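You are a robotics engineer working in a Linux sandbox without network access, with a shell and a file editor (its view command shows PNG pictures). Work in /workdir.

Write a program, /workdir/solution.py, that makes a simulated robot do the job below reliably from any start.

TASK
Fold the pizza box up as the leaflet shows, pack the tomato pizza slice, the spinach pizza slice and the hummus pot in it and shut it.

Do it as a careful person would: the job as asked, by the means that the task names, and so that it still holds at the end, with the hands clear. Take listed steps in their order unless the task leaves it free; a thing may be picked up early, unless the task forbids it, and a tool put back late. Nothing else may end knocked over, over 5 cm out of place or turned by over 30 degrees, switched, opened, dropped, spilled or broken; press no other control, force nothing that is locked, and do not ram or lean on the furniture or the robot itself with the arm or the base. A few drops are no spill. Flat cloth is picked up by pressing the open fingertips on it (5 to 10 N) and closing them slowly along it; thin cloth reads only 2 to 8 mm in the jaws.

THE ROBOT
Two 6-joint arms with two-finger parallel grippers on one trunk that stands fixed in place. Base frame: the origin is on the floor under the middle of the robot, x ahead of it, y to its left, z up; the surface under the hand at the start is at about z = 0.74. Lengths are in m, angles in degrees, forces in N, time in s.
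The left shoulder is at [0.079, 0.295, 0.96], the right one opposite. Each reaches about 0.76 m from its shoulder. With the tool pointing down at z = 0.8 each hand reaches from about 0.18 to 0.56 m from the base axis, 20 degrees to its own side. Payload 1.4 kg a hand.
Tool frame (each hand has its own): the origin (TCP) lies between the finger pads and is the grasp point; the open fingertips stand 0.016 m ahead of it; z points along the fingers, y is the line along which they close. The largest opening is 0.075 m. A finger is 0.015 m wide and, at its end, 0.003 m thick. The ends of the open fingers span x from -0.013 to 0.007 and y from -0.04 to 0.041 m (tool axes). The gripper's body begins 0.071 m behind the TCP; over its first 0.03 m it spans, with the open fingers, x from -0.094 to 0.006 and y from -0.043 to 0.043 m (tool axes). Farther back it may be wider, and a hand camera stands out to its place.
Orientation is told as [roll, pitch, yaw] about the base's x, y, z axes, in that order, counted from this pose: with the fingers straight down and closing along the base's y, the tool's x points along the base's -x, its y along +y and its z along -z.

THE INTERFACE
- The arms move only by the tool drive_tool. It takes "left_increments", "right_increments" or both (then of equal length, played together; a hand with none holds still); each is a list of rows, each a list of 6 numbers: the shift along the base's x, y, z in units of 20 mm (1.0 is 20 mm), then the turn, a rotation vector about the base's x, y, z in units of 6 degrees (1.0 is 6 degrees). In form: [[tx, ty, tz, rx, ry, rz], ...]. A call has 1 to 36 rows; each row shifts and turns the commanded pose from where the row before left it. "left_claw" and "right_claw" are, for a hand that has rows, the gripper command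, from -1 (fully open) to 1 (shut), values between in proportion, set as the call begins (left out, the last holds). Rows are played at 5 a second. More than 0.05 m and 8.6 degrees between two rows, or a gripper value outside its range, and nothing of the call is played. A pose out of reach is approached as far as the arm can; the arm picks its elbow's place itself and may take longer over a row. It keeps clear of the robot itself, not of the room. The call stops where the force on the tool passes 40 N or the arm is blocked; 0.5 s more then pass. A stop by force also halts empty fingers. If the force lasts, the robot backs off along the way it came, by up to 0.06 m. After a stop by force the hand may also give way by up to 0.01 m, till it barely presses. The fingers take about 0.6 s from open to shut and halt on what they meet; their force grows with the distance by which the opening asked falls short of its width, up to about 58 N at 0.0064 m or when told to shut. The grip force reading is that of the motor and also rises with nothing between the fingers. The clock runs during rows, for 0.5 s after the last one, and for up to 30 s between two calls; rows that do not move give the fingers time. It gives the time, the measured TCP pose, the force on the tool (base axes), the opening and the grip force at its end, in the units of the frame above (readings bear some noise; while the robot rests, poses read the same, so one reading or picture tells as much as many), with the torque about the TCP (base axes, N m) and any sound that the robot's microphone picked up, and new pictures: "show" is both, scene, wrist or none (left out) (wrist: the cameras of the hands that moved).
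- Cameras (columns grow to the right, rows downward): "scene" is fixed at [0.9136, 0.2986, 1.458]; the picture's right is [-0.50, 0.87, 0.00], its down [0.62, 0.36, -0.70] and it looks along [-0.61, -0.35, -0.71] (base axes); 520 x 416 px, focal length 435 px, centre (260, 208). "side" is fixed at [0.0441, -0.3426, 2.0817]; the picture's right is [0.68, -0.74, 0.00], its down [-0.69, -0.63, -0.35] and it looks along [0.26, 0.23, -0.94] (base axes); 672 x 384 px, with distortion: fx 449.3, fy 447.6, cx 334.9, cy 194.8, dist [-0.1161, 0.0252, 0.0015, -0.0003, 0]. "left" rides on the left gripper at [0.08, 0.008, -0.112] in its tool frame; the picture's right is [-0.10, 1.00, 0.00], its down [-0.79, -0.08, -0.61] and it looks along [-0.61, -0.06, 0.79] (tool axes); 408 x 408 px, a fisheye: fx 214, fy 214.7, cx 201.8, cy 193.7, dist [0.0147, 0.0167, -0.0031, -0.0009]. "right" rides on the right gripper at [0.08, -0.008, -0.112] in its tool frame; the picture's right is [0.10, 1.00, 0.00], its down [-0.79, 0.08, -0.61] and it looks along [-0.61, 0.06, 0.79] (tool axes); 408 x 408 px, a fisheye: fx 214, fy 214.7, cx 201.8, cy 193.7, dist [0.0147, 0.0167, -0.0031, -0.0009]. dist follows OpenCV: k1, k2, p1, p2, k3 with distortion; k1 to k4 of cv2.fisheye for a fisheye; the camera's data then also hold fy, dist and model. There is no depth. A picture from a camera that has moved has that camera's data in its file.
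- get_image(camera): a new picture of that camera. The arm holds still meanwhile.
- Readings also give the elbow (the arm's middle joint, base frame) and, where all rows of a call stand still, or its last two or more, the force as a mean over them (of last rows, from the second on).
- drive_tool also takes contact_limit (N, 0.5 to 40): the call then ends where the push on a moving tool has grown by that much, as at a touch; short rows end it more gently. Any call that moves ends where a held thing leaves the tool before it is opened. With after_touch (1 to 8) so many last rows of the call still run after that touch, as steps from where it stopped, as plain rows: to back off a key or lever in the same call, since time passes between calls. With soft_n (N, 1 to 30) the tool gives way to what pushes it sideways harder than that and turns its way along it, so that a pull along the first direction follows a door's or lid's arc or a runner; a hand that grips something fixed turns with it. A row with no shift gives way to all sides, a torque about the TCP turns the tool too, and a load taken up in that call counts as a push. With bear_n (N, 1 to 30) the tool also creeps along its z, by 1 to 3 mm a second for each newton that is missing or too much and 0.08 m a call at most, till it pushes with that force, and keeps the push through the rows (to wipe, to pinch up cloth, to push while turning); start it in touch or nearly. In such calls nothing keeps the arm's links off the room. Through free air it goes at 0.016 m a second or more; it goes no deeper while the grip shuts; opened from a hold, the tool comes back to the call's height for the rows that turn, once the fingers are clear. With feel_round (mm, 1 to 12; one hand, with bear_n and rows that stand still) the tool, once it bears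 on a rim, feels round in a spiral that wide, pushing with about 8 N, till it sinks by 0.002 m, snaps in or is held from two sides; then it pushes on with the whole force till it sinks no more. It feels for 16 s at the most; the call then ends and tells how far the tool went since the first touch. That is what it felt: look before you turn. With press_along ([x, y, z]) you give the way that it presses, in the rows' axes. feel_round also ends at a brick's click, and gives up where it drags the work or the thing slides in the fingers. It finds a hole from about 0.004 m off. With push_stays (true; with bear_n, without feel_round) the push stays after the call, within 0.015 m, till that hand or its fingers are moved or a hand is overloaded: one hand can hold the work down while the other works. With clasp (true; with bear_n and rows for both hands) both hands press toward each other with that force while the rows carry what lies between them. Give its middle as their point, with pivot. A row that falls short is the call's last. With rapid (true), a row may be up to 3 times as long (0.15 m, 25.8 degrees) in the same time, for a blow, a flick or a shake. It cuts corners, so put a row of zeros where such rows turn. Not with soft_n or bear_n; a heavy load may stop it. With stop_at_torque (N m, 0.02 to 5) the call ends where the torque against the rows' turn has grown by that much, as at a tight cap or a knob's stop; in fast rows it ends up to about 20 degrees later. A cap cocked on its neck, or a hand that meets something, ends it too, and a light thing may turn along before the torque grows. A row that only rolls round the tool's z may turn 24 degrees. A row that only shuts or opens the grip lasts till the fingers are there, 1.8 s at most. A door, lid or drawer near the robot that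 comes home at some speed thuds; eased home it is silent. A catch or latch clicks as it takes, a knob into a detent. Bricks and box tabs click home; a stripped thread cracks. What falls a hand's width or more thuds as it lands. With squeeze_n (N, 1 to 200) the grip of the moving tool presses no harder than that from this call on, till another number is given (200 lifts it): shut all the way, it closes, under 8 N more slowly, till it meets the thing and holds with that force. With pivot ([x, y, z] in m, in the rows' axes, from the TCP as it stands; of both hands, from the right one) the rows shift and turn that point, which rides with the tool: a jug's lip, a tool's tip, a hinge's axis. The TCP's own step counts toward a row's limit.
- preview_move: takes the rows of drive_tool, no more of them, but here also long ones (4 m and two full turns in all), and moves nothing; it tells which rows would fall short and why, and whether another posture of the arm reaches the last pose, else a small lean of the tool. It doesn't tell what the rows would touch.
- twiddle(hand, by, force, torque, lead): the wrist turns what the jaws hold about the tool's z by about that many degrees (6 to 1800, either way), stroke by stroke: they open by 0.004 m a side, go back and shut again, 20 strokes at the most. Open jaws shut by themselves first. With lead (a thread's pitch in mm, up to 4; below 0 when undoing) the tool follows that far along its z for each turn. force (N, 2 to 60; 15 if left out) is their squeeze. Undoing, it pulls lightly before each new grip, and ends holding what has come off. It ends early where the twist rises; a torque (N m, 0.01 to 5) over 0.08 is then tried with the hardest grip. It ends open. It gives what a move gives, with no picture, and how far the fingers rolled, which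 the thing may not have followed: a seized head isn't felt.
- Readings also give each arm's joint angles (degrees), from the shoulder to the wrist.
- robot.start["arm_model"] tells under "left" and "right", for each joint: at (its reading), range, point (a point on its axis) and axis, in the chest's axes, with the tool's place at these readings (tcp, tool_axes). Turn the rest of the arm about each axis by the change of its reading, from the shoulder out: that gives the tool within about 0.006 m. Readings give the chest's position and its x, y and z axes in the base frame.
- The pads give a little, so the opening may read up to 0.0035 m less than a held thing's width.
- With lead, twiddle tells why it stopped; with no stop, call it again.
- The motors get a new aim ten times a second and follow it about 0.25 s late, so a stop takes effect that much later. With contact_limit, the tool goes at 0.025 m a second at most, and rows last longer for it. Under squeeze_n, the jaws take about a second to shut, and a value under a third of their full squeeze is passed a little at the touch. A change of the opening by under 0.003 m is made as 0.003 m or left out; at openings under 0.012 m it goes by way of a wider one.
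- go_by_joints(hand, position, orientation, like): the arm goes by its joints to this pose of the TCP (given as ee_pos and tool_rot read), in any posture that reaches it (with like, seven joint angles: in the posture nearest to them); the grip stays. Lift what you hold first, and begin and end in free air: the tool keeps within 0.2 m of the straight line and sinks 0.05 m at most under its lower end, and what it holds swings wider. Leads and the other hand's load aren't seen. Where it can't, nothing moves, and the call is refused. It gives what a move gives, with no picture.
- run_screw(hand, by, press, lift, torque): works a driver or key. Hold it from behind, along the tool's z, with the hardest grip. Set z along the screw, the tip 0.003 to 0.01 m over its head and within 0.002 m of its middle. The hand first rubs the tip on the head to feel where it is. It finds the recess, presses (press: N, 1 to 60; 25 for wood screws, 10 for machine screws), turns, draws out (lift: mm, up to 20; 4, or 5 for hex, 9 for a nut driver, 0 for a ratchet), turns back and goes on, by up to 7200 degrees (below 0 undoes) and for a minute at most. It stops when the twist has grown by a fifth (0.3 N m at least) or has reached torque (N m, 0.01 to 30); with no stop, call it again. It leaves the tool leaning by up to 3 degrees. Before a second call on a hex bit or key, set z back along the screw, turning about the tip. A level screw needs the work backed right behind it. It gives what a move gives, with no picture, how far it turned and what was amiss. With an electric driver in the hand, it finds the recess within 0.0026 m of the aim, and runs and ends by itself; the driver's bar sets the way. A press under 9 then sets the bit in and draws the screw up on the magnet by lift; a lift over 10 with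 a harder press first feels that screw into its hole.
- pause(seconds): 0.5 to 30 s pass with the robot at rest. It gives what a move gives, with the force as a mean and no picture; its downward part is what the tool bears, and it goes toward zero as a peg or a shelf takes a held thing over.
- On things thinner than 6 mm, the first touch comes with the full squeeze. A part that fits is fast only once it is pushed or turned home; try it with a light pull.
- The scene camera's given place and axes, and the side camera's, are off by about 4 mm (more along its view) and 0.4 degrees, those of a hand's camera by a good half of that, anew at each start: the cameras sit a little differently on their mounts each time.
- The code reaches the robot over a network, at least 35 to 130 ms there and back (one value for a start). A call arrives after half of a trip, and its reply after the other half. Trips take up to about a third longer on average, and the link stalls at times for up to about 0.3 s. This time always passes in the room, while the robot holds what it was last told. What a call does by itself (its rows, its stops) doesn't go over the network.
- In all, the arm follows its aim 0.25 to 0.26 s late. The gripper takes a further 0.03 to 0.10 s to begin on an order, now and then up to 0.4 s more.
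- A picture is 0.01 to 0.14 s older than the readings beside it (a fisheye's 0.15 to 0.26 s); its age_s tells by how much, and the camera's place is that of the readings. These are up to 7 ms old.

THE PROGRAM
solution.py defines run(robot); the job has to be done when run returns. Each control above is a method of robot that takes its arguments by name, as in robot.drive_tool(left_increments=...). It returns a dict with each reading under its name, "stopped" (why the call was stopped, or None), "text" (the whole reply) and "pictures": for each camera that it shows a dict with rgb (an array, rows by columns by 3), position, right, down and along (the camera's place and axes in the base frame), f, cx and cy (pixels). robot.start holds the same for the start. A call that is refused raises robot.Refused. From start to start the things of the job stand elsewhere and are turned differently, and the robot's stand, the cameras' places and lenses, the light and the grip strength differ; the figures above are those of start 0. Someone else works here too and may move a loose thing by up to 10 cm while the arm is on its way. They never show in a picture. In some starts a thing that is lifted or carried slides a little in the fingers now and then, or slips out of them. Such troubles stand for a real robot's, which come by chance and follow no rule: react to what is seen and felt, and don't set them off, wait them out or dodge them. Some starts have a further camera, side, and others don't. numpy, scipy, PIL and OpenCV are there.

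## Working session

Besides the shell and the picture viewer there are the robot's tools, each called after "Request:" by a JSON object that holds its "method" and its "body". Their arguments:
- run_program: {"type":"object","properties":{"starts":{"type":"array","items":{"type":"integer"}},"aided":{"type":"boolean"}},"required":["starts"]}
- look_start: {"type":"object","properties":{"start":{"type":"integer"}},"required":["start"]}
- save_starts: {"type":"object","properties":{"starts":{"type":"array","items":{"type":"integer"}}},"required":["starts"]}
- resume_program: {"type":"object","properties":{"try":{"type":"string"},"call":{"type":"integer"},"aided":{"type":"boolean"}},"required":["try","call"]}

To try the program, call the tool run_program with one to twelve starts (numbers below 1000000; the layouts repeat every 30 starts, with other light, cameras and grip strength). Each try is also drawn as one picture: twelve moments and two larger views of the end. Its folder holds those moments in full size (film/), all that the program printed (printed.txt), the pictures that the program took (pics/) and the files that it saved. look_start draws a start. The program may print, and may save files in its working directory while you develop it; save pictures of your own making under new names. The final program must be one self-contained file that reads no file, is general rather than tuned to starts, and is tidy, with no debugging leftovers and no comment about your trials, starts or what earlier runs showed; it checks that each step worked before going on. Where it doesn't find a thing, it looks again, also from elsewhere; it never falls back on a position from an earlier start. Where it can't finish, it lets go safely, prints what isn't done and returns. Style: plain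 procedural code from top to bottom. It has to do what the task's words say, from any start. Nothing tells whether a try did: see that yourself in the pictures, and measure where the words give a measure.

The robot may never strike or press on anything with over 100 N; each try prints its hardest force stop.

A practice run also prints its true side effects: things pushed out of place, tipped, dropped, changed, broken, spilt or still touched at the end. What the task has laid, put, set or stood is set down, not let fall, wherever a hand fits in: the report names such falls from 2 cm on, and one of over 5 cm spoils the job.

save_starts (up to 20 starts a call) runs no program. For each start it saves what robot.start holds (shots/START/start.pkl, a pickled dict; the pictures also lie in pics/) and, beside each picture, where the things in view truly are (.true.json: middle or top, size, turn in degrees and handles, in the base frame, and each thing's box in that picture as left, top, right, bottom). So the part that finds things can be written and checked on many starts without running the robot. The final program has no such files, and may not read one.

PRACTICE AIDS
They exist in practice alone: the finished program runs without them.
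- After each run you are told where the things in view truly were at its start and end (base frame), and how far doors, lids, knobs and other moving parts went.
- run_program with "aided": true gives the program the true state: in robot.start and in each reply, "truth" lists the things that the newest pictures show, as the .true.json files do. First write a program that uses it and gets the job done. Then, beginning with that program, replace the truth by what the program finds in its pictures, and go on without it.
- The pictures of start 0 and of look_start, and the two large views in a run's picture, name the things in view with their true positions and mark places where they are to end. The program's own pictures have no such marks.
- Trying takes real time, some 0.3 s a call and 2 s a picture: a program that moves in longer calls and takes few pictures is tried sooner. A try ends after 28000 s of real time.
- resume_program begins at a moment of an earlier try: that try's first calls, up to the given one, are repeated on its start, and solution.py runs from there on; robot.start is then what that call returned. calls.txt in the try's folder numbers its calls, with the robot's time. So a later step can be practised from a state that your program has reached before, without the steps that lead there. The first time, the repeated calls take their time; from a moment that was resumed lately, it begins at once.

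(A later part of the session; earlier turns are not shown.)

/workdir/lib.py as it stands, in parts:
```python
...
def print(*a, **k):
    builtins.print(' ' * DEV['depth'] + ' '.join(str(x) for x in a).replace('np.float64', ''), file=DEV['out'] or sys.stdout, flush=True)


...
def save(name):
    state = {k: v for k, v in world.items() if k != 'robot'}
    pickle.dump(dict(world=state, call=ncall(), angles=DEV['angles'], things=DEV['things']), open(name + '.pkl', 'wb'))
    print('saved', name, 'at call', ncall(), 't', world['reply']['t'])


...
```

View /workdir/tmp/m126.png

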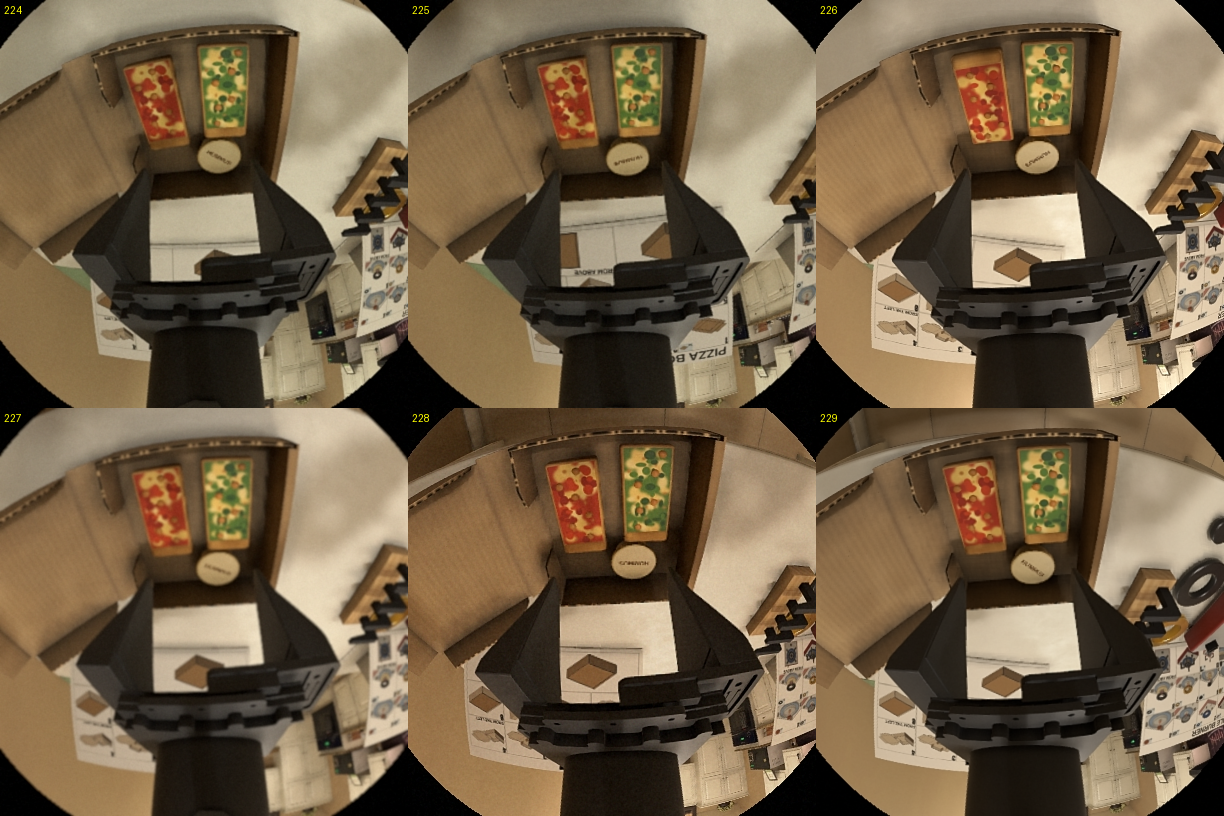

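```bash
cd /workdir && cat src/g_pack.py
```

```text
from f_fold import *


# ---------------------------------------------------------------- packing the food

PAD = (0, 0, 7)                                        # mm: the point between the pads that takes the middle of a piece
HOME = mm(380, 130, 740)                               # where the left hand picks things up most easily
PLACES = {TOMATO: (-21, -38), SPINACH: (-26, 29), POT: (55, 16)}
NOTHING = cKDTree([[0, 0, 0]])
BAYS = {TOMATO: ((-90, -77), (42, -4)), SPINACH: ((-90, -12), (31, 69)), POT: ((25, -18), (90, 69))}


def width(name):
    return FOOD_SIZE[name][0] * 1000


def foot(name, T, spin=0.0):
    """The frame under the middle of a piece; x runs along a slice."""
    return T @ pose([0, 0, -FOOD_SIZE[name][2]], turn([0, 0, 90 + spin]))


def foot_like(name, frame):
    """The frame under a piece as it was last seen, turned as nearly like this one as its shape allows."""
    spin = heading(frame) - heading(foot(name, world["food"][name]))
    return foot(name, world["food"][name], spin if name == POT else 180 * np.round(spin / 180))


def holding(frame, tilt, z=0.0):
    return spot((0, 0, 10 + z), facing(tilt=tilt), PAD, frame)


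def leeway(hand, T, jaws, things, elbow=BENT):
    """How much room a pose leaves: mm from other things, the table and the trunk, and degrees in the joints, also a little higher.
    The more of the hand is crowded, the further it is below zero."""
    shape = hand_points(jaws)
    points, body = apply(T, shape), shape[:, 2] < -0.04
    room = clearance(things, points) - 4
    if room < 0:
        room -= np.maximum(0, 12 - 1000 * things.query(points, distance_upper_bound=0.012)[0]).sum() / 4
    room = min(room, 1000 * (points[body, 2].min() - TABLE) - 8, trunk_gap(points))
    for height in (0, 60):
        room = room if room < -30 else min(room, joint_room(hand, raised(T, height), elbow) - 3)
    return room


def choose_grip(name, T, things):
    """The best way to take a piece that lies so, and to set it into the box: its leeway, frame and tilt."""
    place = world["box"] @ pose(mm(*PLACES[name], 2.6)) if world["stage"] == "pack" else pose(HOME)
    tilts = [tilt for tilt in ((23, 27, 31) if name == POT else range(0, 36, 7))
             if leeway("left", holding(place, tilt), 0, NOTHING, STRETCHED) > 0]
    frames = [foot(name, T, spin) for spin in range(0, 360, 15 if name == POT else 180)]
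    if in_box(T):
        frames, things = [foot_like(name, world["box"])], NOTHING
    grips = [(leeway("left", holding(frame, tilt), width(name) + 18, things), frame, tilt) for frame in frames for tilt in tilts]
    return max(grips, key=lambda grip: grip[0] if grip[0] < 0 else 20 + min(grip[0], 14) - abs(grip[2] - 10) / 5, default=(-90, T, 0))


def seek(name):
    """Look for a piece of food from one place after another, till several views agree on it."""
    views = []
    world["food"].pop(name, None)
    park("right")
    for x, y, tilt, yaw in LOOKOUTS:
        approach("left", over_table(x, y, 0.98, tilt, yaw), jaws=WIDEST, squeeze_n=200)
        views.append(take_view("left") if views else look("left")[0])
        if find_food(name, views + [take_view(camera) for camera in world["cameras"]]) > 1:
            break
    if name not in world["food"]:
        raise NotDone(f"the {name} was not found")
    world["just sought"] = True
    for view in views:
        carve(view)


def see_food(name, hand, reach=0.13, just_seen=False):
    """Find a piece anew from where the hand is, and the hand's height with it. Gives whether it lies where it was thought to.
    One that does not show is sought from elsewhere, unless it was seen a moment ago."""
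    before, view = world["food"][name], take_view(hand)
    just_seen, world["just sought"] = just_seen or world["just sought"], False
    if not any(find_food(name, [view], before, r) for r in sorted({reach, 0.13})):
        if not just_seen:
            seek(name)
        return just_seen
    rise = rise_of(view, name, world["food"][name])
    print(f"rise {rise:.1f}")
    if abs(rise) > 3:
        correct(hand, raised(true_pose(hand), -rise), true_joints(hand))
        view["pose"] = raised(view["pose"], -rise)
        find_food(name, [view], world["food"][name], 0.032)
    carve(view)
    now = world["food"][name]
    return np.linalg.norm((now - before)[:2, 3]) < 0.02 and (name == POT or abs(now[:3, 0] @ before[:3, 0]) > cosd(15))


def touch_down(hand, T, press):
    """Lower the tool from close above till it bears lightly. Gives by how many mm it stays above the pose."""
    move(hand, T, step=0.005, push=(0, 0, 0))
    high = (true_pose(hand) - T)[2, 3] * 1000
    for _ in range(4):
        follow(hand, [raised(T, high - z) for z in (1, 2, 2, 2)], (0, 0, -press))
        before, high = high, (true_pose(hand) - T)[2, 3] * 1000
        if before - high < 3:
            break
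    print(f"touch {high:.1f} after {_ + 1}")
    return high


def way_in(name, things):
    """The first stretch of the shortest clear way over the table to where a piece can be picked up, or None."""
    T = world["food"][name]
    steps = np.array(list(product(range(-30, 7), range(-12, 25), [0])))
    shifts, start = steps * 0.0125, np.abs(steps).sum(1).argmin()
    places = T[:3, 3] + shifts
    fingers = T[:3, 3] + RING[::2] * 0.025 + mm(-30, 0, 50)
    room, finger_room = (things.query(points + shifts[:, None], distance_upper_bound=0.03)[0].min(1) * 1000
                         for points in (food_rim(name, T)[::2], fingers))
    free = (room > min(4, room[start] - 1)) & (places[:, 0] > min(world["near edge"] + 0.05, T[0, 3] - 0.001)) & off_the_card(places)
    toll = np.where(free, 5 - 3 * ramp(room, 3, 20) - ramp(finger_room, 5, 25), 1e6)
    links = cKDTree(shifts).sparse_distance_matrix(cKDTree(shifts), 0.029).multiply(toll)
    costs, previous = dijkstra(links, indices=start, return_predecessors=True)
    ends = (costs < 0.6) & (costs > 0) & (steps % 2 == 0).all(1) & (np.linalg.norm(places - world["left"]["points"][1], axis=1) < 0.68)
    for k in sorted(np.where(ends)[0], key=lambda k: costs[k]):
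        if choose_grip(name, pose(shifts[k]) @ T, things)[0] > 5:
            most = 0.08 if name == POT else 0.055
            while np.linalg.norm(shifts[previous[k]]) > 0.8 * most:
                k = previous[k]
            return shifts[k] * min(1, most / np.linalg.norm(shifts[k]))
    return None


def touching(name, along, axes, z=0):
    """The pose with the shut fingertips over a piece, a little way (mm) from its middle."""
    lowest = (7 * (axes[2, 0] < -0.1), -3 * np.clip(3 * axes[2, 1], -1, 1), 16)
    return spot(along + (0, 0, z), axes, lowest, pose(world["food"][name][:3, 3]))


def choose_touch(name, way, things):
    """The hand, the place on a piece and the tool's axes with which to draw it along this way."""
    T, best, chosen = world["food"][name], -np.inf, None
    body = hand_points(0)[hand_points(0)[:, 2] < -0.04]
    places = [-9 * unit(way)] if name == POT else [along * T[:3, 1] for along in (0, 22, -22, 41, -41)]
    turns = product((10, 18, 26, 31, 36, 41, 45, 50, 58, 66), (0, 20, -20), (0, 45, -45, 90, -90, 110, -110))
    for hand, along, (tilt, swing, spin) in product(HANDS, places, turns):
        bearing = np.degrees(np.arctan2(*(T[:2, 3] - world[hand]["points"][0, :2])[::-1]))
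        axes = turn([0, 0, bearing + swing]) @ facing(tilt=tilt) @ turn([0, 0, spin])
        ease = -np.linalg.norm(along) / 12 - tilt / 20 - abs(swing) / 20 - abs(spin) / 45 - 3 * (hand == "right")
        ease -= 12 * (name != POT) * ramp(tilt, 34, 48) + 25 * (tilt > 43 and abs(spin) < 90)     # tilted so, the pads no longer touch
        ease -= 4 * sum(np.linalg.norm(turn_vector(axes @ idle.T)) < 12 for idle in world["idle drags"])
        rating = ease + 12
        for share in (0, 0.5, 1):
            if rating > best:
                goal = pose(share * way) @ touching(name, along, axes)
                room = leeway(hand, goal, 0, things, STRETCHED - 6 * share)
                crowded = max(0, 24 - clearance(things, apply(goal, body)))
                rating = min(rating, ease + room / 2 - 30 * (room < 0) - crowded / 4)
        if rating > best:
            best, chosen = rating, (hand, along, axes)
    print(f"touch rating {best:.1f} {chosen[:2]} z {chosen[2][:, 2].round(2).tolist()} x {chosen[2][:, 0].round(2).tolist()}")
    return chosen


def drag(name, hand, along, axes, way):
    """Lower the shut fingertips on a piece, and draw it along this way under their light pressure."""
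    offset, follows = world[hand]["offset"], 0.94
    press = 4 if name == POT else min(3.8, 2.6 + 0.4 * len(world["idle drags"]))
    for z, reach in ((26, 0.13), (14, 0.024)):
        if not see_food(name, hand, reach, z < 26):
            return
        move(hand, touching(name, along, axes, z))
        settle(hand, touching(name, along, axes, z), 3)
    start = world["food"][name][:3, 3]
    if -600 * FOOD_SIZE[name][2] < touch_down(hand, touching(name, along, axes), press) < 12:
        T, push = true_pose(hand), press * (0.5 * unit(way) @ world["box"][:3, :3] - [0, 0, 1])
        for shares in stretches(np.linspace(0, 1 / follows, int(np.linalg.norm(way) / 0.0113) + 2), 4):
            risen = (true_pose(hand) - T)[2, 3] * 1000
            if risen > -5:
                follow(hand, [raised(pose(share * way) @ T, risen) for share in shares], push, fade=1, rest=0)
                print(f"  tip {(true_pose(hand) - T)[:3, 3] * 1000} J3 {read_joints(hand)[2]:.0f}")
                DEV['peek'] and peek(hand, 'drag')
        world["food"][name] = pose((true_pose(hand) - T)[:3, 3] * [follows, follows, 0]) @ world["food"][name]
    else:
        world[hand]["offset"] = offset
    print(f"dragged {way * 1000} tip {apply(true_pose(hand), mm(7, 0, 16)) * 1000} true {DEV['things'].get(name, {}).get('centre')}")
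    let_up(hand, 80)
    see_food(name, hand)
    world["idle drags"] = world["idle drags"] + [axes] if (world["food"][name][:3, 3] - start) @ way < 0.3 * way @ way else []


def draw_in(name):
    """Slide a piece a stretch toward where it can be picked up. Gives False if the box has to make way first."""
    things = obstacles(name)
    way = way_in(name, things)
    if way is None and world["stage"] == "pack":
        return False
    way = 0.02 * unit((HOME - world["food"][name][:3, 3]) * [1, 1, 0]) if way is None else way
    hand, along, axes = choose_touch(name, way, things)
    if name == POT and -axes[2, 2] < cosd(47):                                                       # so flat a push may tip it
        way = way * min(1, 0.025 / np.linalg.norm(way))
    park(OTHER[hand])
    approach(hand, touching(name, along, axes, 60), 105 if hand == "left" else 200, jaws=0, squeeze_n=200)
    drag(name, hand, along, axes, way)
    park("right")
    return True


def pick(name, frame, tilt):
    """Take a piece by its sides. Gives its pose in the frame under the fingers, or None."""
    jaws = width(name) + (12 if in_box(frame) else 18)
    approach("left", holding(frame, tilt, 60), jaws=jaws, squeeze_n=200)
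    if in_box(frame):
        look("left")
    for z, reach in ((32, 0.024 if in_box(frame) else 0.13), (27, 0.024)):
        if not see_food(name, "left", reach, z < 32):
            return None
        frame = foot_like(name, frame)
        move("left", holding(frame, tilt, z), step=0.01)
        settle("left", holding(frame, tilt, z), 1.5)
    for astray in (0.0035 if name == POT else 0.008, 0.007 if name == POT else 0.014):
        high = touch_down("left", holding(frame, tilt), 1.5)
        if high > 9:
            break
        correct("left", raised(true_pose("left"), -high), true_joints("left"))
        find_food(name, [take_view("left")], world["food"][name], 0.024)
        frame = foot_like(name, frame)
        off = (frame[:3, 3] - apply(true_pose("left"), mm(*PAD))) @ frame[:3, :3]
        peek("left", f"high {high:.1f} off {off[:2] * 1000}")
        if abs(off[0]) < astray and abs(off[1]) < astray + 0.003:
            if shut_on(name):
                return pose([off[0], 0, 0]) @ inverse(frame) @ world["food"][name]
            break
        move("left", raised(true_pose("left"), 9), holding(frame, tilt, 9), step=0.006)
        settle("left", holding(frame, tilt, 9))
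    stay("left", 3, jaws=jaws, squeeze_n=200)
    move("left", lifted(true_pose("left"), 65))
    if high > 9 and not in_box(frame):
        draw_in(name)
    return None


def holds(name):
    return -12 < opening("left") - width(name) < 3


def shut_on(name):
    for _ in range(3):
        if opening("left") > width(name) + 1:
            stay("left", 6, jaws=0, squeeze_n=5 if name == POT else 3.5)
    peek("left", "shut")
    return holds(name)


def free_floor():
    """The corners (mm) of the part of the floor that the lid's wings and flap leave free."""
    far, near = (85 - 40 * sind(max(0, world["angles"][name] - 91)) for name in WINGS)
    return np.array([0.5 - near, -77]), np.array([far + 1, 69])


def place_for(name):
    """Where in the box a piece goes: its usual place, or a little farther from what is packed already; and how far from that (mm)."""
    outline = apply(inverse(foot(name, pose())), food_rim(name, pose()))[:, :2] * 1000
    outline = np.vstack([outline, [(x, side * (width(name) / 2 + 8)) for x in (-8, 8) for side in (-1, 1)]])
    shifts = np.stack(np.meshgrid(*[np.arange(-6.0, 7)] * 2), -1).reshape(-1, 2)
    points = (shifts + PLACES[name])[:, None] + outline
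    others = np.vstack([[1, 1, 0]] + [food_rim(other, T) for other, T in world["packed"].items()])[:, :2] * 1000
    low, high = free_floor()
    apart = cKDTree(others).query(points)[0].min(1)
    room = np.minimum(apart, np.minimum(points - low, high - points).min((1, 2)))
    best = np.argmax(np.minimum(room, 6) - 0.15 * np.linalg.norm(shifts, axis=1))
    return shifts[best] + PLACES[name], apart[best]


def lower(T):
    """Lower the left hand in stages till it, or what it holds, bears. Gives by how many mm it stays above the pose."""
    for z in (22, 7):
        move("left", raised(T, z), step=0.008)
        if (true_pose("left") - T)[2, 3] * 1000 > z + 7:
            return (true_pose("left") - T)[2, 3] * 1000
        settle("left", raised(T, z), 1.2)
    return touch_down("left", T, 1.5)


def set_down(name, T, most=np.inf):
    """Lower the held piece and let go, unless it comes to rest too many mm too high. Gives by how many it did."""
    high = lower(T)
    peek("left", f"set {high:.1f}")
    if high < most:
        stay("left", 4, jaws=width(name) + 7, squeeze_n=200)
    move("left", raised(true_pose("left"), 65 - high if high < most else 12), step=0.012)
    return high


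def carry(name, goal):
    """Take the held piece to a pose, no higher than the things on the way require."""
    things, load = obstacles(name), np.vstack([hand_points(60), RING * 0.055 + mm(*TIP), RING * 0.03 + mm(*TIP)])
    for height in (66, 100, 130):
        ends = lifted(true_pose("left"), height), lifted(goal, height)
        if clearance(things, np.vstack([apply(T, load) for T in between(*ends, 0.015, 10)])) > 9:
            break
    move("left", *ends, goal, step=0.015)


def put(name, tilt, seat):
    """Lay the held piece in the box; if it then lies too far along, take it as before and set it right. Gives whether it lies there."""
    def under():
        return world["box"] @ pose(mm(*place, 2.6) - [seat[0, 3], 0, 0])

    place, room = place_for(name)
    carry(name, holding(under(), tilt, 62))
    views = look("left")
    frame = true_pose("left") @ inverse(holding(pose(), tilt))
    T, score = search_food(views[:1], name, frame @ seat, 0.024, 0)
    print("in hand", (inverse(frame) @ T)[:2, 3] * 1000, round(score, 2), "was", round(seat[0, 3] * 1000, 1), "to", place)
    if score > 0.45 and abs((inverse(frame) @ T)[1, 3]) < 0.005:
        seat[0, 3] = (inverse(frame) @ T)[0, 3]
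    for tries_left in range(4, -1, -1):
        if not holds(name):
            return False
        most = 24 if room > 8 else 11 - tries_left * (name == POT)
        high = set_down(name, holding(under(), tilt), most)
        if high >= most:
            seat[0, 3] += np.sign(place[0]) * (0.007 if high > 28 else -0.005)
            move("left", holding(under(), tilt, high + 12), step=0.006)
            continue
        world["food"][name] = under() @ seat
        review()
        astray = world["packed"].get(name, pose())[:2, 3] * 1000 - place
        if name not in world["packed"] or lies_well(name) or abs(astray[0]) < 2 or abs(astray[1]) > 8 or not tries_left:
            return True
        approach("left", holding(under(), tilt, 62), jaws=width(name) + 10, squeeze_n=200)
        look("left")
        world["food"][name] = world["box"] @ world["packed"].pop(name)
        if lower(holding(under(), tilt)) < max(7, high + 4):
            shut_on(name)
        move("left", raised(true_pose("left"), 22), step=0.008)
        seat[0, 3] += astray[0] / 1000
    return False


def take(name):
    """Bring a piece within reach and pick it up. Gives the hand's tilt and the piece's pose under the fingers, or None."""
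    picks = 0
    for _ in range(12):
        rating, frame, tilt = choose_grip(name, world["food"][name], obstacles(name))
        print("grip", round(rating, 1), frame[:2, 3] * 1000, round(heading(frame)), tilt)
        picks = (picks + 1) * (rating > 0 and picks < 3)
        if picks:
            seat = pick(name, frame, tilt)
            if seat is not None:
                return tilt, seat
        elif in_box(world["food"][name]) or not draw_in(name):
            break
    return None


def lay_aside(name, tilt, seat, needed):
    """Lay the held piece on the table, clear of all things and of the room that is needed."""
    def rating(frame):
        rim = food_rim(name, frame @ seat)[::2]
        room = min(clearance(things, rim), clearance(needed, rim), 1000 * (rim[:, 0].min() - world["near edge"]) + 10, 20)
        if room > 5:
            room = min(room, 8 + leeway("left", holding(frame, tilt), width(name) + 18, things))
        return room - 30 * np.linalg.norm(frame[:3, 3] - HOME)

    things = obstacles(name)
    places = product(world["near edge"] + np.arange(0.02, 0.32, 0.015), np.arange(0.05, 0.4, 0.02), range(-90, 91, 30))
    frame = max((pose([x, y, TABLE], turn([0, 0, spin])) for x, y, spin in places), key=rating)
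    print("aside", frame[:2, 3] * 1000, round(heading(frame)), round(rating(frame), 1))
    carry(name, holding(frame, tilt, 40))
    set_down(name, holding(frame, tilt))
    world["food"][name] = frame @ seat
    see_food(name, "left")


def make_room(stage, cost):
    """Lay aside the food that keeps the box from a much better place for a stage. Gives whether there was any."""
    box, least = choose_station(stage, cKDTree(other_things()))
    needed = room_needed(stage, box)
    names = [name for name, T in world["food"].items() if least < cost - 40 and clearance(needed, food_rim(name, T)) < 10]
    for name in names:
        park("right")
        held = take(name)
        if held:
            lay_aside(name, *held, needed)
    return bool(names)


def fetch(name):
    """Pick a piece up and lay it in the box, or else back on the table. Gives whether it lies in the box."""
    held = take(name)
    try:
        return bool(held) and put(name, *held)
    finally:
        if held and holds(name):
            lay_aside(name, *held, room_needed("pack", world["box"]))


def bring_round(name):
    """Take the box out of the way for a while, and lay a piece that it hemmed in within easy reach."""
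    station = world["box"]
    place_box("aside")
    park("right")
    held = take(name)
    if held:
        lay_aside(name, *held, room_needed("pack", station))


def review():
    """See how the pieces lie in the box."""
    approach("left", spot((-10, 0, 110), facing(tilt=12)), jaws=WIDEST, squeeze_n=200)
    views = look("left")
    for name in PLACES:
        T = world["box"] @ world["packed"].pop(name) if name in world["packed"] else world["food"].get(name)
        if T is not None and in_box(T):
            world["food"].pop(name, None)
            if any(find_food(name, views, T, reach) for reach in (0.024, 0.1)) and in_box(world["food"][name]):
                world["packed"][name] = inverse(world["box"]) @ world["food"].pop(name)
                print(name[0], world["packed"][name][:2, 3] * 1000, round(heading(world["packed"][name])))


def lies_well(name):
    """Whether a piece is in the box, and leaves room for the pieces to come and for the lid's wings and flap."""
    if name not in world["packed"]:
        return False
    rim = food_rim(name, world["packed"][name])[:, :2] * 1000
    bounds = [free_floor()] + [BAYS[name]] * (len(world["packed"]) < len(PLACES))
    return all((rim > low).all() and (rim < high).all() for low, high in bounds)


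def hindrance(name):
    """Nothing for a piece that can be picked up where it lies; the more, the farther off another is, or if it is hemmed in."""
    if name not in world["food"] or choose_grip(name, world["food"][name], obstacles(name))[0] > 0:
        return 0.0
    return np.linalg.norm(world["food"][name][:3, 3] - HOME) + (way_in(name, obstacles(name)) is None)


def unpacked():
    """The pieces that are not in the box, and those in it that are still worth setting right."""
    return [name for name in PLACES if name not in world["packed"] or not lies_well(name) and world["attempts"].count(name) < 3]


def pack_next():
    """Pack the missing piece that is easiest to get at."""
    place_box("pack")
    park("right")
    name = min(unpacked(), key=lambda name: world["attempts"].count(name) // 2 + hindrance(name))
    world["attempts"].append(name)
    if name in world["packed"]:
        world["food"][name] = world["box"] @ world["packed"].pop(name)
    if name not in world["food"]:
        seek(name)
    if hindrance(name) > 1 and not in_box(world["food"][name]):
        bring_round(name)
    elif not fetch(name):
        seek(name)
        review()
    return not unpacked()
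```

```bash
cd /workdir && python3 - <<'E'
import glob,os
from PIL import Image, ImageDraw
key=lambda f:int(os.path.basename(f).split('_')[0])
fs=[f for f in sorted(glob.glob('runs/126_start224/pics/*_left.png'),key=key) if 712<=key(f)<=852]
print(len(fs))
M=Image.new('RGB',(306*6,306*5))
for i,f in enumerate(fs[:30]):
    im=Image.open(f).convert('RGB').resize((306,306)); ImageDraw.Draw(im).text((4,4),os.path.basename(f),fill=(255,255,0))
    M.paste(im,((i%6)*306,(i//6)*306))
M.save('tmp/m224.png')
E
sed -n '670,790p' runs/126_start224/calls.txt | cut -c1-200
```

```text
26
670 1325.6 s drive_tool
671 1327.4 s drive_tool
672 1327.5 s get_image
673 1329.8 s drive_tool
674 1337.1 s drive_tool
675 1337.2 s get_image
676 1340.0 s drive_tool
677 1341.2 s drive_tool
678 1342.5 s drive_tool
679 1343.7 s drive_tool
680 1344.9 s drive_tool
681 1346.1 s drive_tool
682 1348.0 s drive_tool
683 1349.2 s drive_tool
684 1350.4 s drive_tool
685 1351.8 s drive_tool
686 1353.0 s drive_tool
687 1354.2 s drive_tool
688 1356.0 s drive_tool
689 1357.8 s drive_tool
690 1359.7 s drive_tool
691 1362.3 s drive_tool
692 1364.8 s drive_tool
693 1364.9 s get_image
694 1367.7 s drive_tool
695 1367.9 s get_image
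696 1370.7 s drive_tool
697 1371.9 s drive_tool
698 1373.2 s drive_tool
699 1374.4 s drive_tool
700 1375.6 s drive_tool
701 1376.8 s drive_tool
702 1378.9 s drive_tool
703 1380.1 s drive_tool
704 1381.3 s drive_tool
705 1382.5 s drive_tool
706 1383.7 s drive_tool
707 1385.1 s drive_tool
708 1386.9 s drive_tool
709 1388.7 s drive_tool
710 1390.9 s drive_tool
711 1393.7 s drive_tool
712 1395.3 s drive_tool
713 1397.5 s drive_tool
714 1398.4 s go_by_joints
715 1402.0 s drive_tool
716 1402.1 s get_image
717 1402.4 s get_image
718 1402.5 s get_image
719 1411.8 s drive_tool
720 1411.9 s get_image
721 1414.9 s drive_tool
722 1415.0 s get_image
723 1415.3 s get_image
724 1417.7 s drive_tool
725 1419.1 s drive_tool
726 1420.4 s drive_tool
727 1421.7 s drive_tool
728 1422.9 s drive_tool
729 1424.1 s drive_tool
730 1424.2 s get_image
731 1426.1 s drive_tool
732 1427.3 s drive_tool
733 1428.6 s drive_tool
734 1429.8 s drive_tool
735 1431.0 s drive_tool
736 1432.3 s drive_tool
737 1434.7 s drive_tool
738 1436.5 s drive_tool
739 1438.3 s drive_tool
740 1438.5 s get_image
741 1440.7 s drive_tool
742 1444.9 s drive_tool
743 1446.7 s drive_tool
744 1446.8 s get_image
745 1448.9 s drive_tool
746 1449.7 s go_by_joints
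747 1453.3 s drive_tool
748 1453.5 s get_image
749 1453.7 s get_image
750 1453.9 s get_image
751 1462.5 s drive_tool
752 1462.7 s get_image
753 1468.6 s drive_tool
754 1468.7 s get_image
755 1471.1 s drive_tool
756 1472.4 s drive_tool
757 1472.5 s get_image
758 1474.2 s drive_tool
759 1475.4 s drive_tool
760 1478.1 s drive_tool
761 1479.9 s drive_tool
762 1480.0 s get_image
763 1482.3 s drive_tool
764 1489.9 s drive_tool
765 1490.0 s get_image
766 1492.9 s drive_tool
767 1494.9 s drive_tool
768 1496.1 s drive_tool
769 1497.9 s drive_tool
770 1499.8 s drive_tool
771 1501.9 s drive_tool
772 1504.5 s drive_tool
773 1506.6 s drive_tool
774 1506.7 s get_image
775 1514.6 s drive_tool
776 1514.7 s get_image
777 1516.8 s drive_tool
778 1516.9 s get_image
779 1518.7 s drive_tool
780 1521.3 s drive_tool
781 1523.1 s drive_tool
782 1523.2 s get_image
783 1525.3 s drive_tool
784 1526.5 s drive_tool
785 1527.8 s drive_tool
786 1529.6 s drive_tool
787 1531.5 s drive_tool
788 1531.5 s get_image
789 1534.0 s drive_tool
790 1535.2 s drive_tool
```

View /workdir/tmp/m224.png

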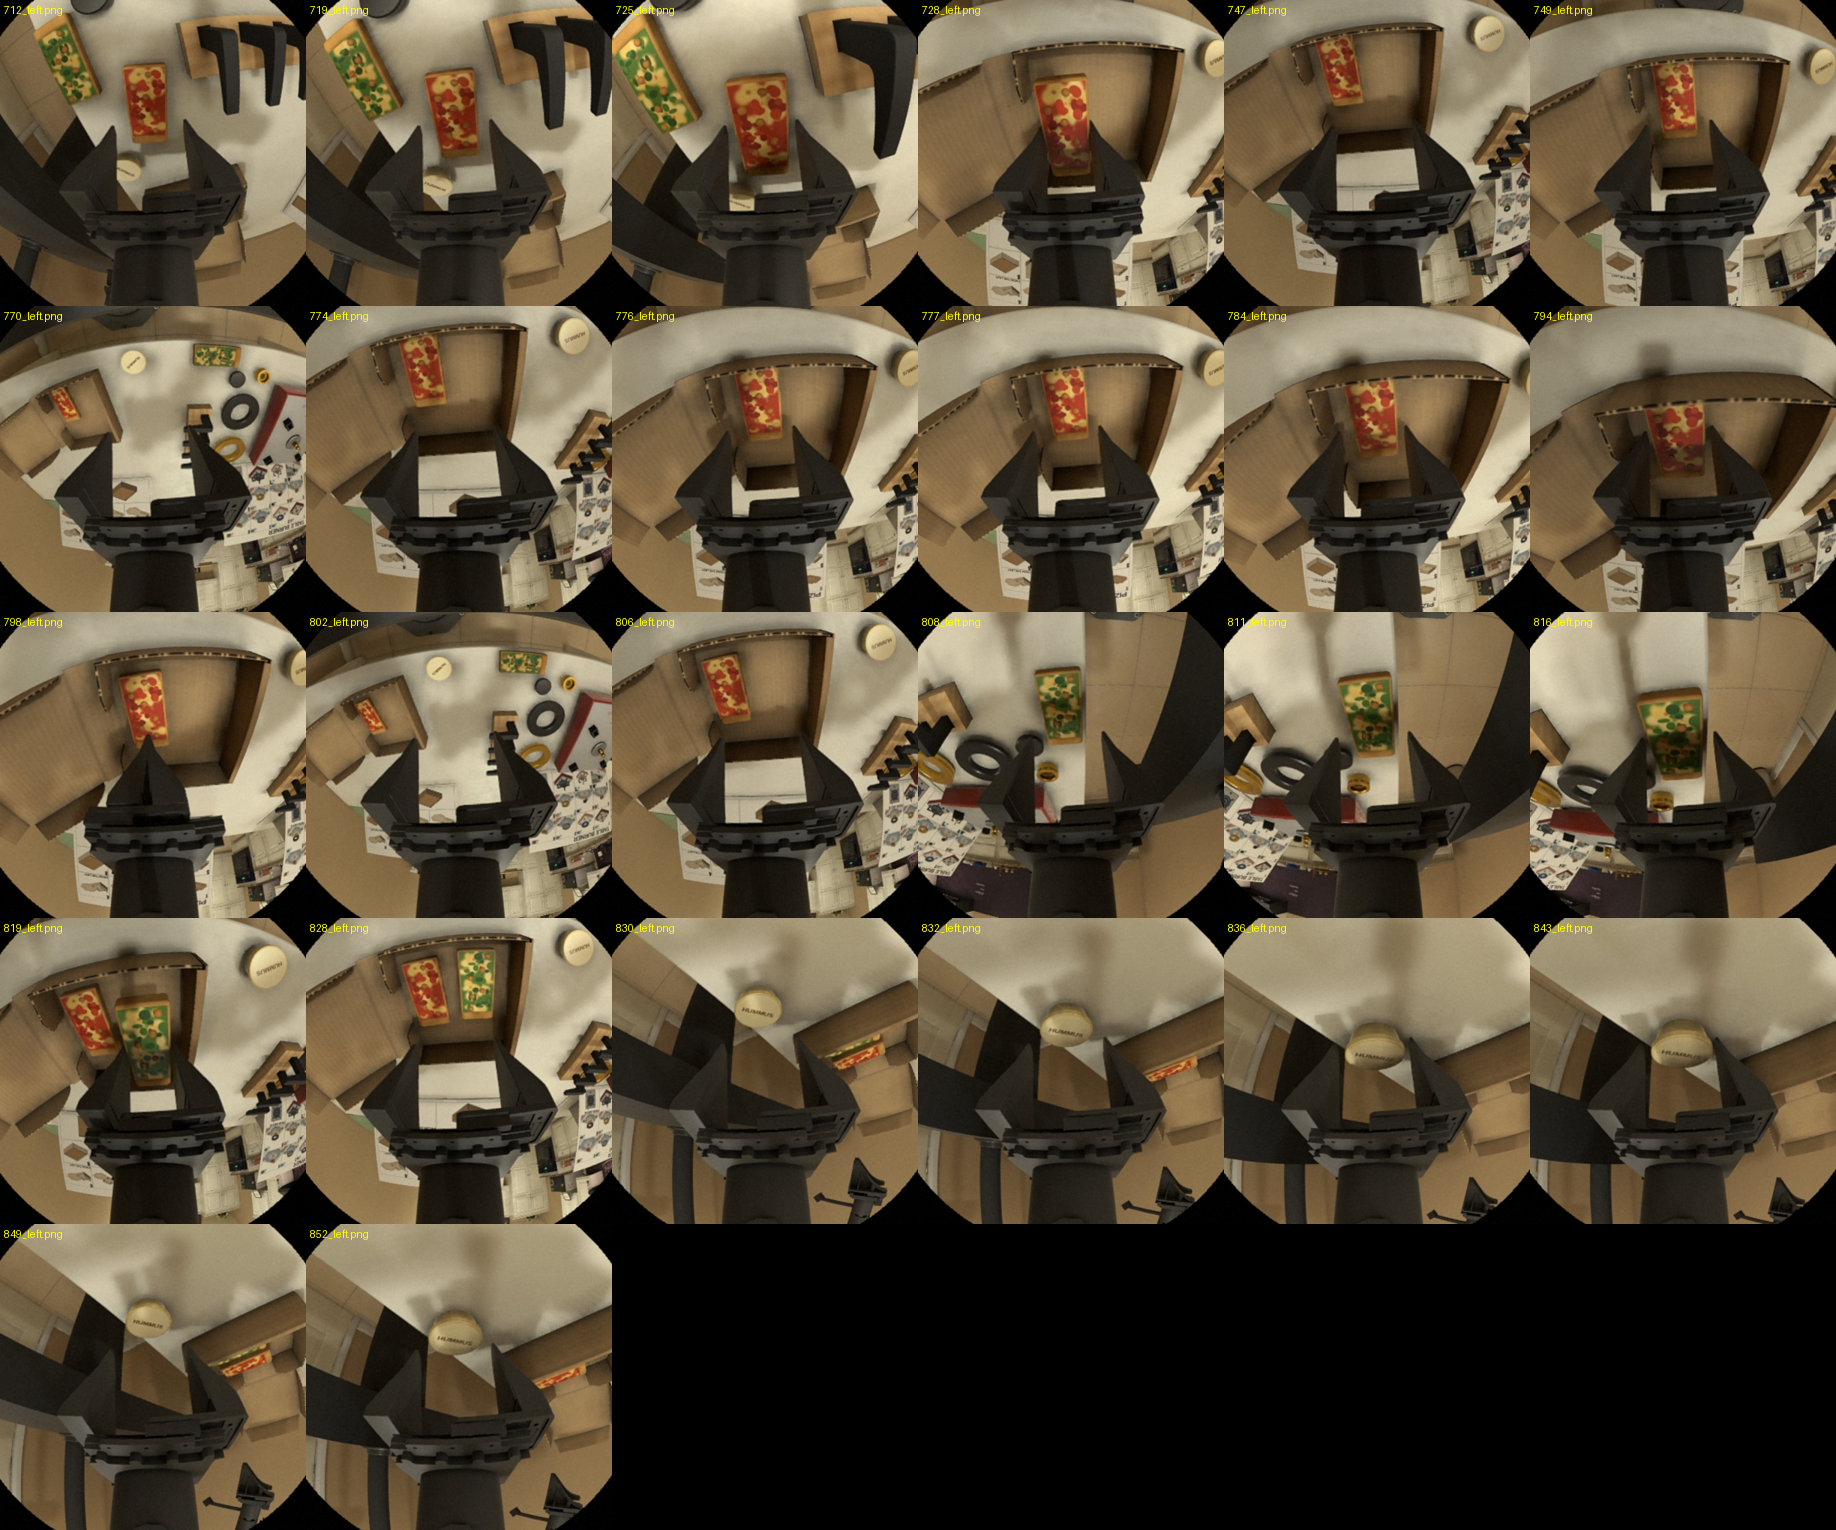

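```bash
cd /workdir && cat src/dev.py; cat tmp/all.txt; cat src/i_main.py
```

```text
# ================================================================ development only
import pickle, builtins, time, traceback, functools, copy, sys
np.set_printoptions(suppress=True, linewidth=200, precision=1)
TRUE = {'pizza box right side': 'near side', 'pizza box left side': 'far side', 'pizza box right front ear': 'near front ear',
        'pizza box left front ear': 'far front ear', 'pizza box right back ear': 'near back ear', 'pizza box left back ear': 'far back ear',
        'pizza box front wall': 'front', 'pizza box wall top': 'top', 'pizza box inner wall': 'inner', 'pizza box back wall': 'back',
        'pizza box lid': 'lid', 'pizza box lid flap': 'flap', 'pizza box right lid wing': 'near wing', 'pizza box left lid wing': 'far wing'}
DEV = {'angles': {}, 'things': {}, 'log': [], 'base': 0, 'shown': {}, 'out': None, 'peek': 0, 'depth': 0}


def print(*a, **k):
    builtins.print(' ' * DEV['depth'] + ' '.join(str(x) for x in a).replace('np.float64', ''), file=DEV['out'] or sys.stdout, flush=True)


def abbr(k):
    return ''.join(w[0] for w in k.split()) if ' ' in k else k


def take_truth(reply):
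    for t in reply.get('truth', []):
        if t['name'] in TRUE:
            DEV['angles'][TRUE[t['name']]] = t['now']
        else:
            DEV['things'][t['name']] = t


def true_box():
    b = DEV['things'].get('pizza box')
    return None if b is None else pose([*b['centre'][:2], 0.74], turn([0, 0, b['yaw'] - 180]))


class Spy:
    def __init__(self, robot):
        self.robot, self.start, self.Refused = robot, robot.start, robot.Refused

    def __getattr__(self, name):
        def call(**k):
            before = world.get('reply')
            reply = getattr(self.robot, name)(**k)
            take_truth(reply)
            if reply.get('t', 0) > 3500:
                raise KeyboardInterrupt('TOO LONG')
            if name == 'drive_tool':
                for h in HANDS:
                    if h + '_increments' in k:
                        rows = np.array(k[h + '_increments'])
                        gap = pose_error(world[h]['command'], read_pose(before, h))
                        q = np.array(before[h + '_joint angles'])[JOINTS]
                        rec = dict(call=ncall(), hand=h, gap=gap[:3] * 1000, turn=np.degrees(gap[3:]), lead=solve(h, world[h]['command'], q)[0] - q, rows=rows,
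                                   went=pose_error(read_pose(reply, h), read_pose(before, h)), stopped=reply.get('stopped'), force=reply[h + '_force'], push=world[h]['push'].copy(),
                                   line=[f'{f.name}:{f.lineno}' for f in traceback.extract_stack()[-7:-1] if f.name not in ('g', 'play', 'follow')], dt=reply['t'] - before['t'])
                        DEV.setdefault('drive', []).append(rec)
                        if reply.get('stopped'):
                            print('gap', rec['gap'], 'turn', rec['turn'], 'lead', rec['lead'], 'steps', (np.linalg.norm(rows[:, :3], axis=1) * 20).round(0), rec['line'][-2:])
            if reply.get('stopped'):
                print('STOPPED', reply['stopped'][:90])
            for l in reply.get('text', '').split('\n'):
                if 'reach' in l or 'itself' in l or 'clear' in l or l.startswith('heard'):
                    print('NOTE', l[:170])
            return reply
        return call


def ncall():
    return DEV['base'] + DEV['robot']._n - 1


def changes():
    out = {}
    for k, v in DEV['angles'].items():
        if abs(v - DEV['shown'].get(k, 0)) > 1.9:
            DEV['shown'][k] = v
            out[abbr(k)] = round(v)
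    return str(out).replace("'", '') if out else ''


def slim(view):
    return {k: copy.copy(v) for k, v in view.items() if k not in ('light', 'free', 'shade', 'brown')}


def fat(v):
    return dict(v, **make_view(v['picture'], v['pose'], v['centre'], v['covariance'], v.get('table', world.get('near edge', 0))))


def box_error():
    B = true_box()
    if B is None:
        return ''
    E = inverse(B) @ world['box']
    t = DEV['things']['pizza box']
    return f"box {t['centre'][:2]} {(t['yaw']) % 360 - 180:.0f} err {(E[:2, 3] * 1000).round(0)} {heading(E):.1f}" + (f" tilt {t['tilt']}" if t['tilt'] > 1 else '')


_look = look


def look(*cameras, **k):
    before = {h: true_pose(h) for h in HANDS}
    prior = dict(box=world['box'], angles=dict(world['angles']), doubts=dict(world['doubts']), play=dict(world['play']), cameras=dict(world['cameras']))
    DEV['given'] = []
    try:
        views = _look(*cameras, **k)
    except Halted as e:
        print(f"look#{len(DEV['log'])} {','.join(cameras)} {world['share']:.2f} {e}")
        DEV['log'].append(dict(views=DEV['given'][:len(cameras)], given=DEV['given'], prior=prior, box=world['box'], angles=dict(world['angles']), true_box=true_box(),
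                               true_angles=dict(DEV['angles']), things=copy.deepcopy(DEV['things']), call=ncall(), kw=k))
        raise
    off = {abbr(n): f"{world['angles'][n]:.0f}/{v:.0f}" for n, v in DEV['angles'].items() if abs(world['angles'][n] - v) > 4 and n not in ('top', 'inner')}
    bend = DEV['angles'].get('top', 0) + DEV['angles'].get('inner', 0)
    if DEV['angles'] and abs(bend - front_bend()) > 4:
        off['bend'] = f"{front_bend():.0f}/{bend:.0f}"
    corr = ' '.join(str((pose_error(true_pose(h), before[h])[:3] * 1000).round(0)) for h in cameras if h in HANDS)
    seen = changes() if DEV['angles'] else str({abbr(n): round(v) for n, v in world['angles'].items() if abs(v - prior['angles'][n]) > 2 or n in prior['doubts']}).replace("'", '')
    print(f"look#{len(DEV['log'])} {','.join(cameras)} {world['share']:.2f} corr {corr} {box_error()} {seen}", 'OFF ' + str(off).replace("'", '') if off else '')
    DEV['log'].append(dict(views=[slim(v) for v in views], given=DEV['given'], prior=prior, box=world['box'], angles=dict(world['angles']), true_box=true_box(),
                           true_angles=dict(DEV['angles']), things=copy.deepcopy(DEV['things']), call=ncall(), kw=k))
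    return views


_choose = choose_station


def choose_station(stage, things):
    B, cost = _choose(stage, things)
    if B is not world['box']:
        print(f"station {stage} {B[0, 3]:.3f} {B[1, 3]:.3f} {heading(B):.0f} cost {cost:.0f}, here {station_cost(stage, world['box'], things, np.inf):.0f}")
    return B, cost


_take_view = take_view


def take_view(camera, *a, **k):
    view = _take_view(camera, *a, **k)
    DEV.setdefault('given', []).append(slim(view))
    return view


_find_food = find_food


def find_food(name, views, near=None, reach=0.34):
    keep = []
    global search_food
    plain = search_food
    def spy(*a):
        keep.append(plain(*a)); return keep[-1]
    search_food = spy
    try:
        ok = _find_food(name, views) if near is None else _find_food(name, views, near, reach)
    finally:
        search_food = plain
    T, score = keep[-1]
    t = DEV['things'].get(name)
    err = '' if t is None else f"err {((T[:2, 3] - t['centre'][:2]) * 1000).round(0)}" + ('' if name == POT else f" {(heading(T) - t['yaw'] + 180) % 360 - 180:.0f}")
    if not ok or score < 0.65 or near is None or t and name != POT and abs((heading(T) - t['yaw'] + 180) % 360 - 180) > 90:
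        print(f"food#{len(DEV.setdefault('food', []))} {name[:6]} {score:.2f} {'' if ok else 'MISSED'} {err}")
    DEV.setdefault('food', []).append(dict(name=name, views=[slim(v) for v in views], near=near, T=T, score=score, true=copy.deepcopy(t), box=world['box']))
    return ok


def food_truth():
    B = true_box()
    out = []
    for n in FOOD_SIZE:
        t = DEV['things'].get(n)
        if t:
            p = apply(inverse(B), t['centre']) * 1000
            out.append(f"{n[0]} {p.round(0)} {(t['yaw'] - heading(B)) % 180:.0f}" + (f" tilt {t['tilt']}" if t['tilt'] else ''))
    return ' | '.join(out)


def peek(hand, tag='', at=TIP):
    if DEV['peek']:
        world['robot'].get_image(camera='scene' if DEV['peek'] > 1 else hand)
    r = world['reply']
    B = true_box()
    if B is not None and np.linalg.norm(B[:2, 3] - DEV.get('was', B)[:2, 3]) > 0.0025 or B is not None and 'was' not in DEV:
        tag = f"(box {(B[:2, 3] * 1000).round(0)} {heading(B):.0f}) " + tag
        DEV['was'] = B
    print(f"{tag} {hand[0]} at {where(hand, at).round(1)} F {(world[hand]['push'][:3] @ world['box'][:3, :3]).round(1)} w {opening(hand):.1f}/{r[hand + '_grasp_force']:.0f} {changes()}")


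def save(name):
    state = {k: v for k, v in world.items() if k != 'robot'}
    pickle.dump(dict(world=state, call=ncall(), angles=DEV['angles'], things=DEV['things']), open(name + '.pkl', 'wb'))
    print('saved', name, 'at call', ncall(), 't', world['reply']['t'])


def load(path):
    import glob
    robot = world['robot']
    found = [pickle.load(open(p, 'rb')) for p in glob.glob('/workdir/runs/' + path + '.pkl')]
    s = min(found, key=lambda s: sum(np.abs(np.array(s['world']['reply'][h + '_ee_pos']) - robot.start[h + '_ee_pos']).sum() for h in HANDS))
    world.update(s['world'])
    for h in HANDS:
        world[h].setdefault('adrift', False)
    world.setdefault('packed', {})
    world['idle drags'] = world['idle drags'] or []
    world.setdefault('attempts', [])
    world.setdefault('stage', None)
    world.setdefault('just sought', False)
    world.update(robot=robot, reply=robot.start)
    DEV.update(base=s['call'], angles=s['angles'], things=s['things'], shown=dict(s['angles']))


def traced(f, keep):
    @functools.wraps(f)
    def g(*a, **k):
        args = ' '.join(str(x) for x in a if isinstance(x, (str, int)))
        print('>', f.__name__, args)
        DEV['depth'] += 1
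        try:
            result = f(*a, **k)
        except Exception as e:
            print('!', type(e).__name__, e)
            raise
        finally:
            DEV['depth'] -= 1
        if keep:
            n = DEV['count'] = DEV.get('count', 0) + 1
            save(f'{n:02d}_' + (f.__name__ + '_' + args).strip('_').replace(' ', '_'))
        return result
    return g


for _n in 'survey raise_sides fold_ears fold_front raise_lid_parts stand_back pack_next shut_lid'.split():
    if _n in globals():
        globals()[_n] = traced(globals()[_n], True)
for _n in 'clear_hands carry_box slide_blank first_lift press_down sweep twist_ear scoop prebend roll seat raise_back fetch lower_lid tuck pick put draw_in lay_aside bring_round'.split():
    if _n in globals():
        globals()[_n] = traced(globals()[_n], False)


def dev_run(robot):
    DEV.update(out=open('out.txt', 'w'), robot=robot)
    t0 = time.time()
    take_truth(robot.start)
    start_arms(Spy(robot))
    try:
        script()
    except BaseException:
        print(traceback.format_exc()[-1500:])
    finally:
        print(f'end: call {ncall()} t {world["reply"]["t"]} real {time.time() - t0:.0f} s cpu {time.process_time():.0f} s')
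        pickle.dump(DEV['log'], open('log.pkl', 'wb'))
        pickle.dump(DEV.get('food', []), open('food.pkl', 'wb'))
        pickle.dump(DEV.get('drive', []), open('drive.pkl', 'wb'))
try:
    survey()
    until_done(raise_sides, SIDES, "sides", 9)
    until_done(fold_ears, EARS, "ears")
    until_done(fold_front, ("front", "top", "inner"), "front")
    until_done(raise_lid_parts, (*WINGS, "flap"), "lid parts")
    until_done(stand_back, ("back", "lid", "flap"), "back")
    until_done(pack_next, (), "pack", 12)
    print(food_truth())
    until_done(shut_lid, ("back", "lid", "flap"), "lid")
    print("ALL DONE", food_truth())
except NotDone as e:
    print("NOT DONE", e)
clear_hands()
from h_shut import *


# ---------------------------------------------------------------- the job

def clear_hands():
    """Let go of the box, and take both hands up and away; one that is hindered waits for the other."""
    def ease(hand):
        stay(hand, 4, jaws=opening(hand) + 12 if opening(hand) > 1 else None, squeeze_n=200)

    def withdraw(hand):
        if where(hand)[2] < 150:
            move(hand, true_pose(hand) @ pose([0, 0, -0.04]))
        park(hand)

    hands = sorted(HANDS, key=lambda hand: -world[hand]["push"][2])
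    for action in (ease, withdraw):
        waiting = hands * 3
        while waiting:
            hand = waiting.pop(0)
            try:
                action(hand)
                waiting = [other for other in waiting if other != hand]
            except (Halted, world["robot"].Refused):
                pass


def look_all_round():
    """See how the box stands, from one place after another."""
    for x, y in ((0.3, 0.12), (0.36, 0.04), (0.26, 0.2)):
        move("left", over_table(x, y, 0.98, 15), jaws=WIDEST, step=0.03)
        try:
            look("left", "right", *world["cameras"], shift=0.15)
            return
        except Halted:
            pass
    raise NotDone("the box was lost from sight")


def until_done(step, creases, failure, tries=6):
    """A step works on these creases. It does what is still missing of it, and tells whether it is then seen to be done."""
    for _ in range(tries):
        try:
            if step():
                return
        except Halted:
            clear_hands()
            for name in creases:
                expect(name, world["angles"][name], 50)
            look_all_round()
    raise NotDone(failure)


def run(robot):
    start_arms(robot)
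    try:
        survey()
        until_done(raise_sides, SIDES, "the side walls are not up", 9)
        until_done(fold_ears, EARS, "the ears are not folded in")
        until_done(fold_front, ("front", "top", "inner"), "the front wall is not rolled over and latched")
        until_done(raise_lid_parts, (*WINGS, "flap"), "the lid's wings and flap are not up")
        until_done(stand_back, ("back", "lid", "flap"), "the back wall is not up")
        until_done(pack_next, (), "not all of the food is packed", 12)
        until_done(shut_lid, ("back", "lid", "flap"), "the lid is not shut")
    except (NotDone, Halted, robot.Refused) as trouble:
        print("Not done:", trouble)
    clear_hands()
```

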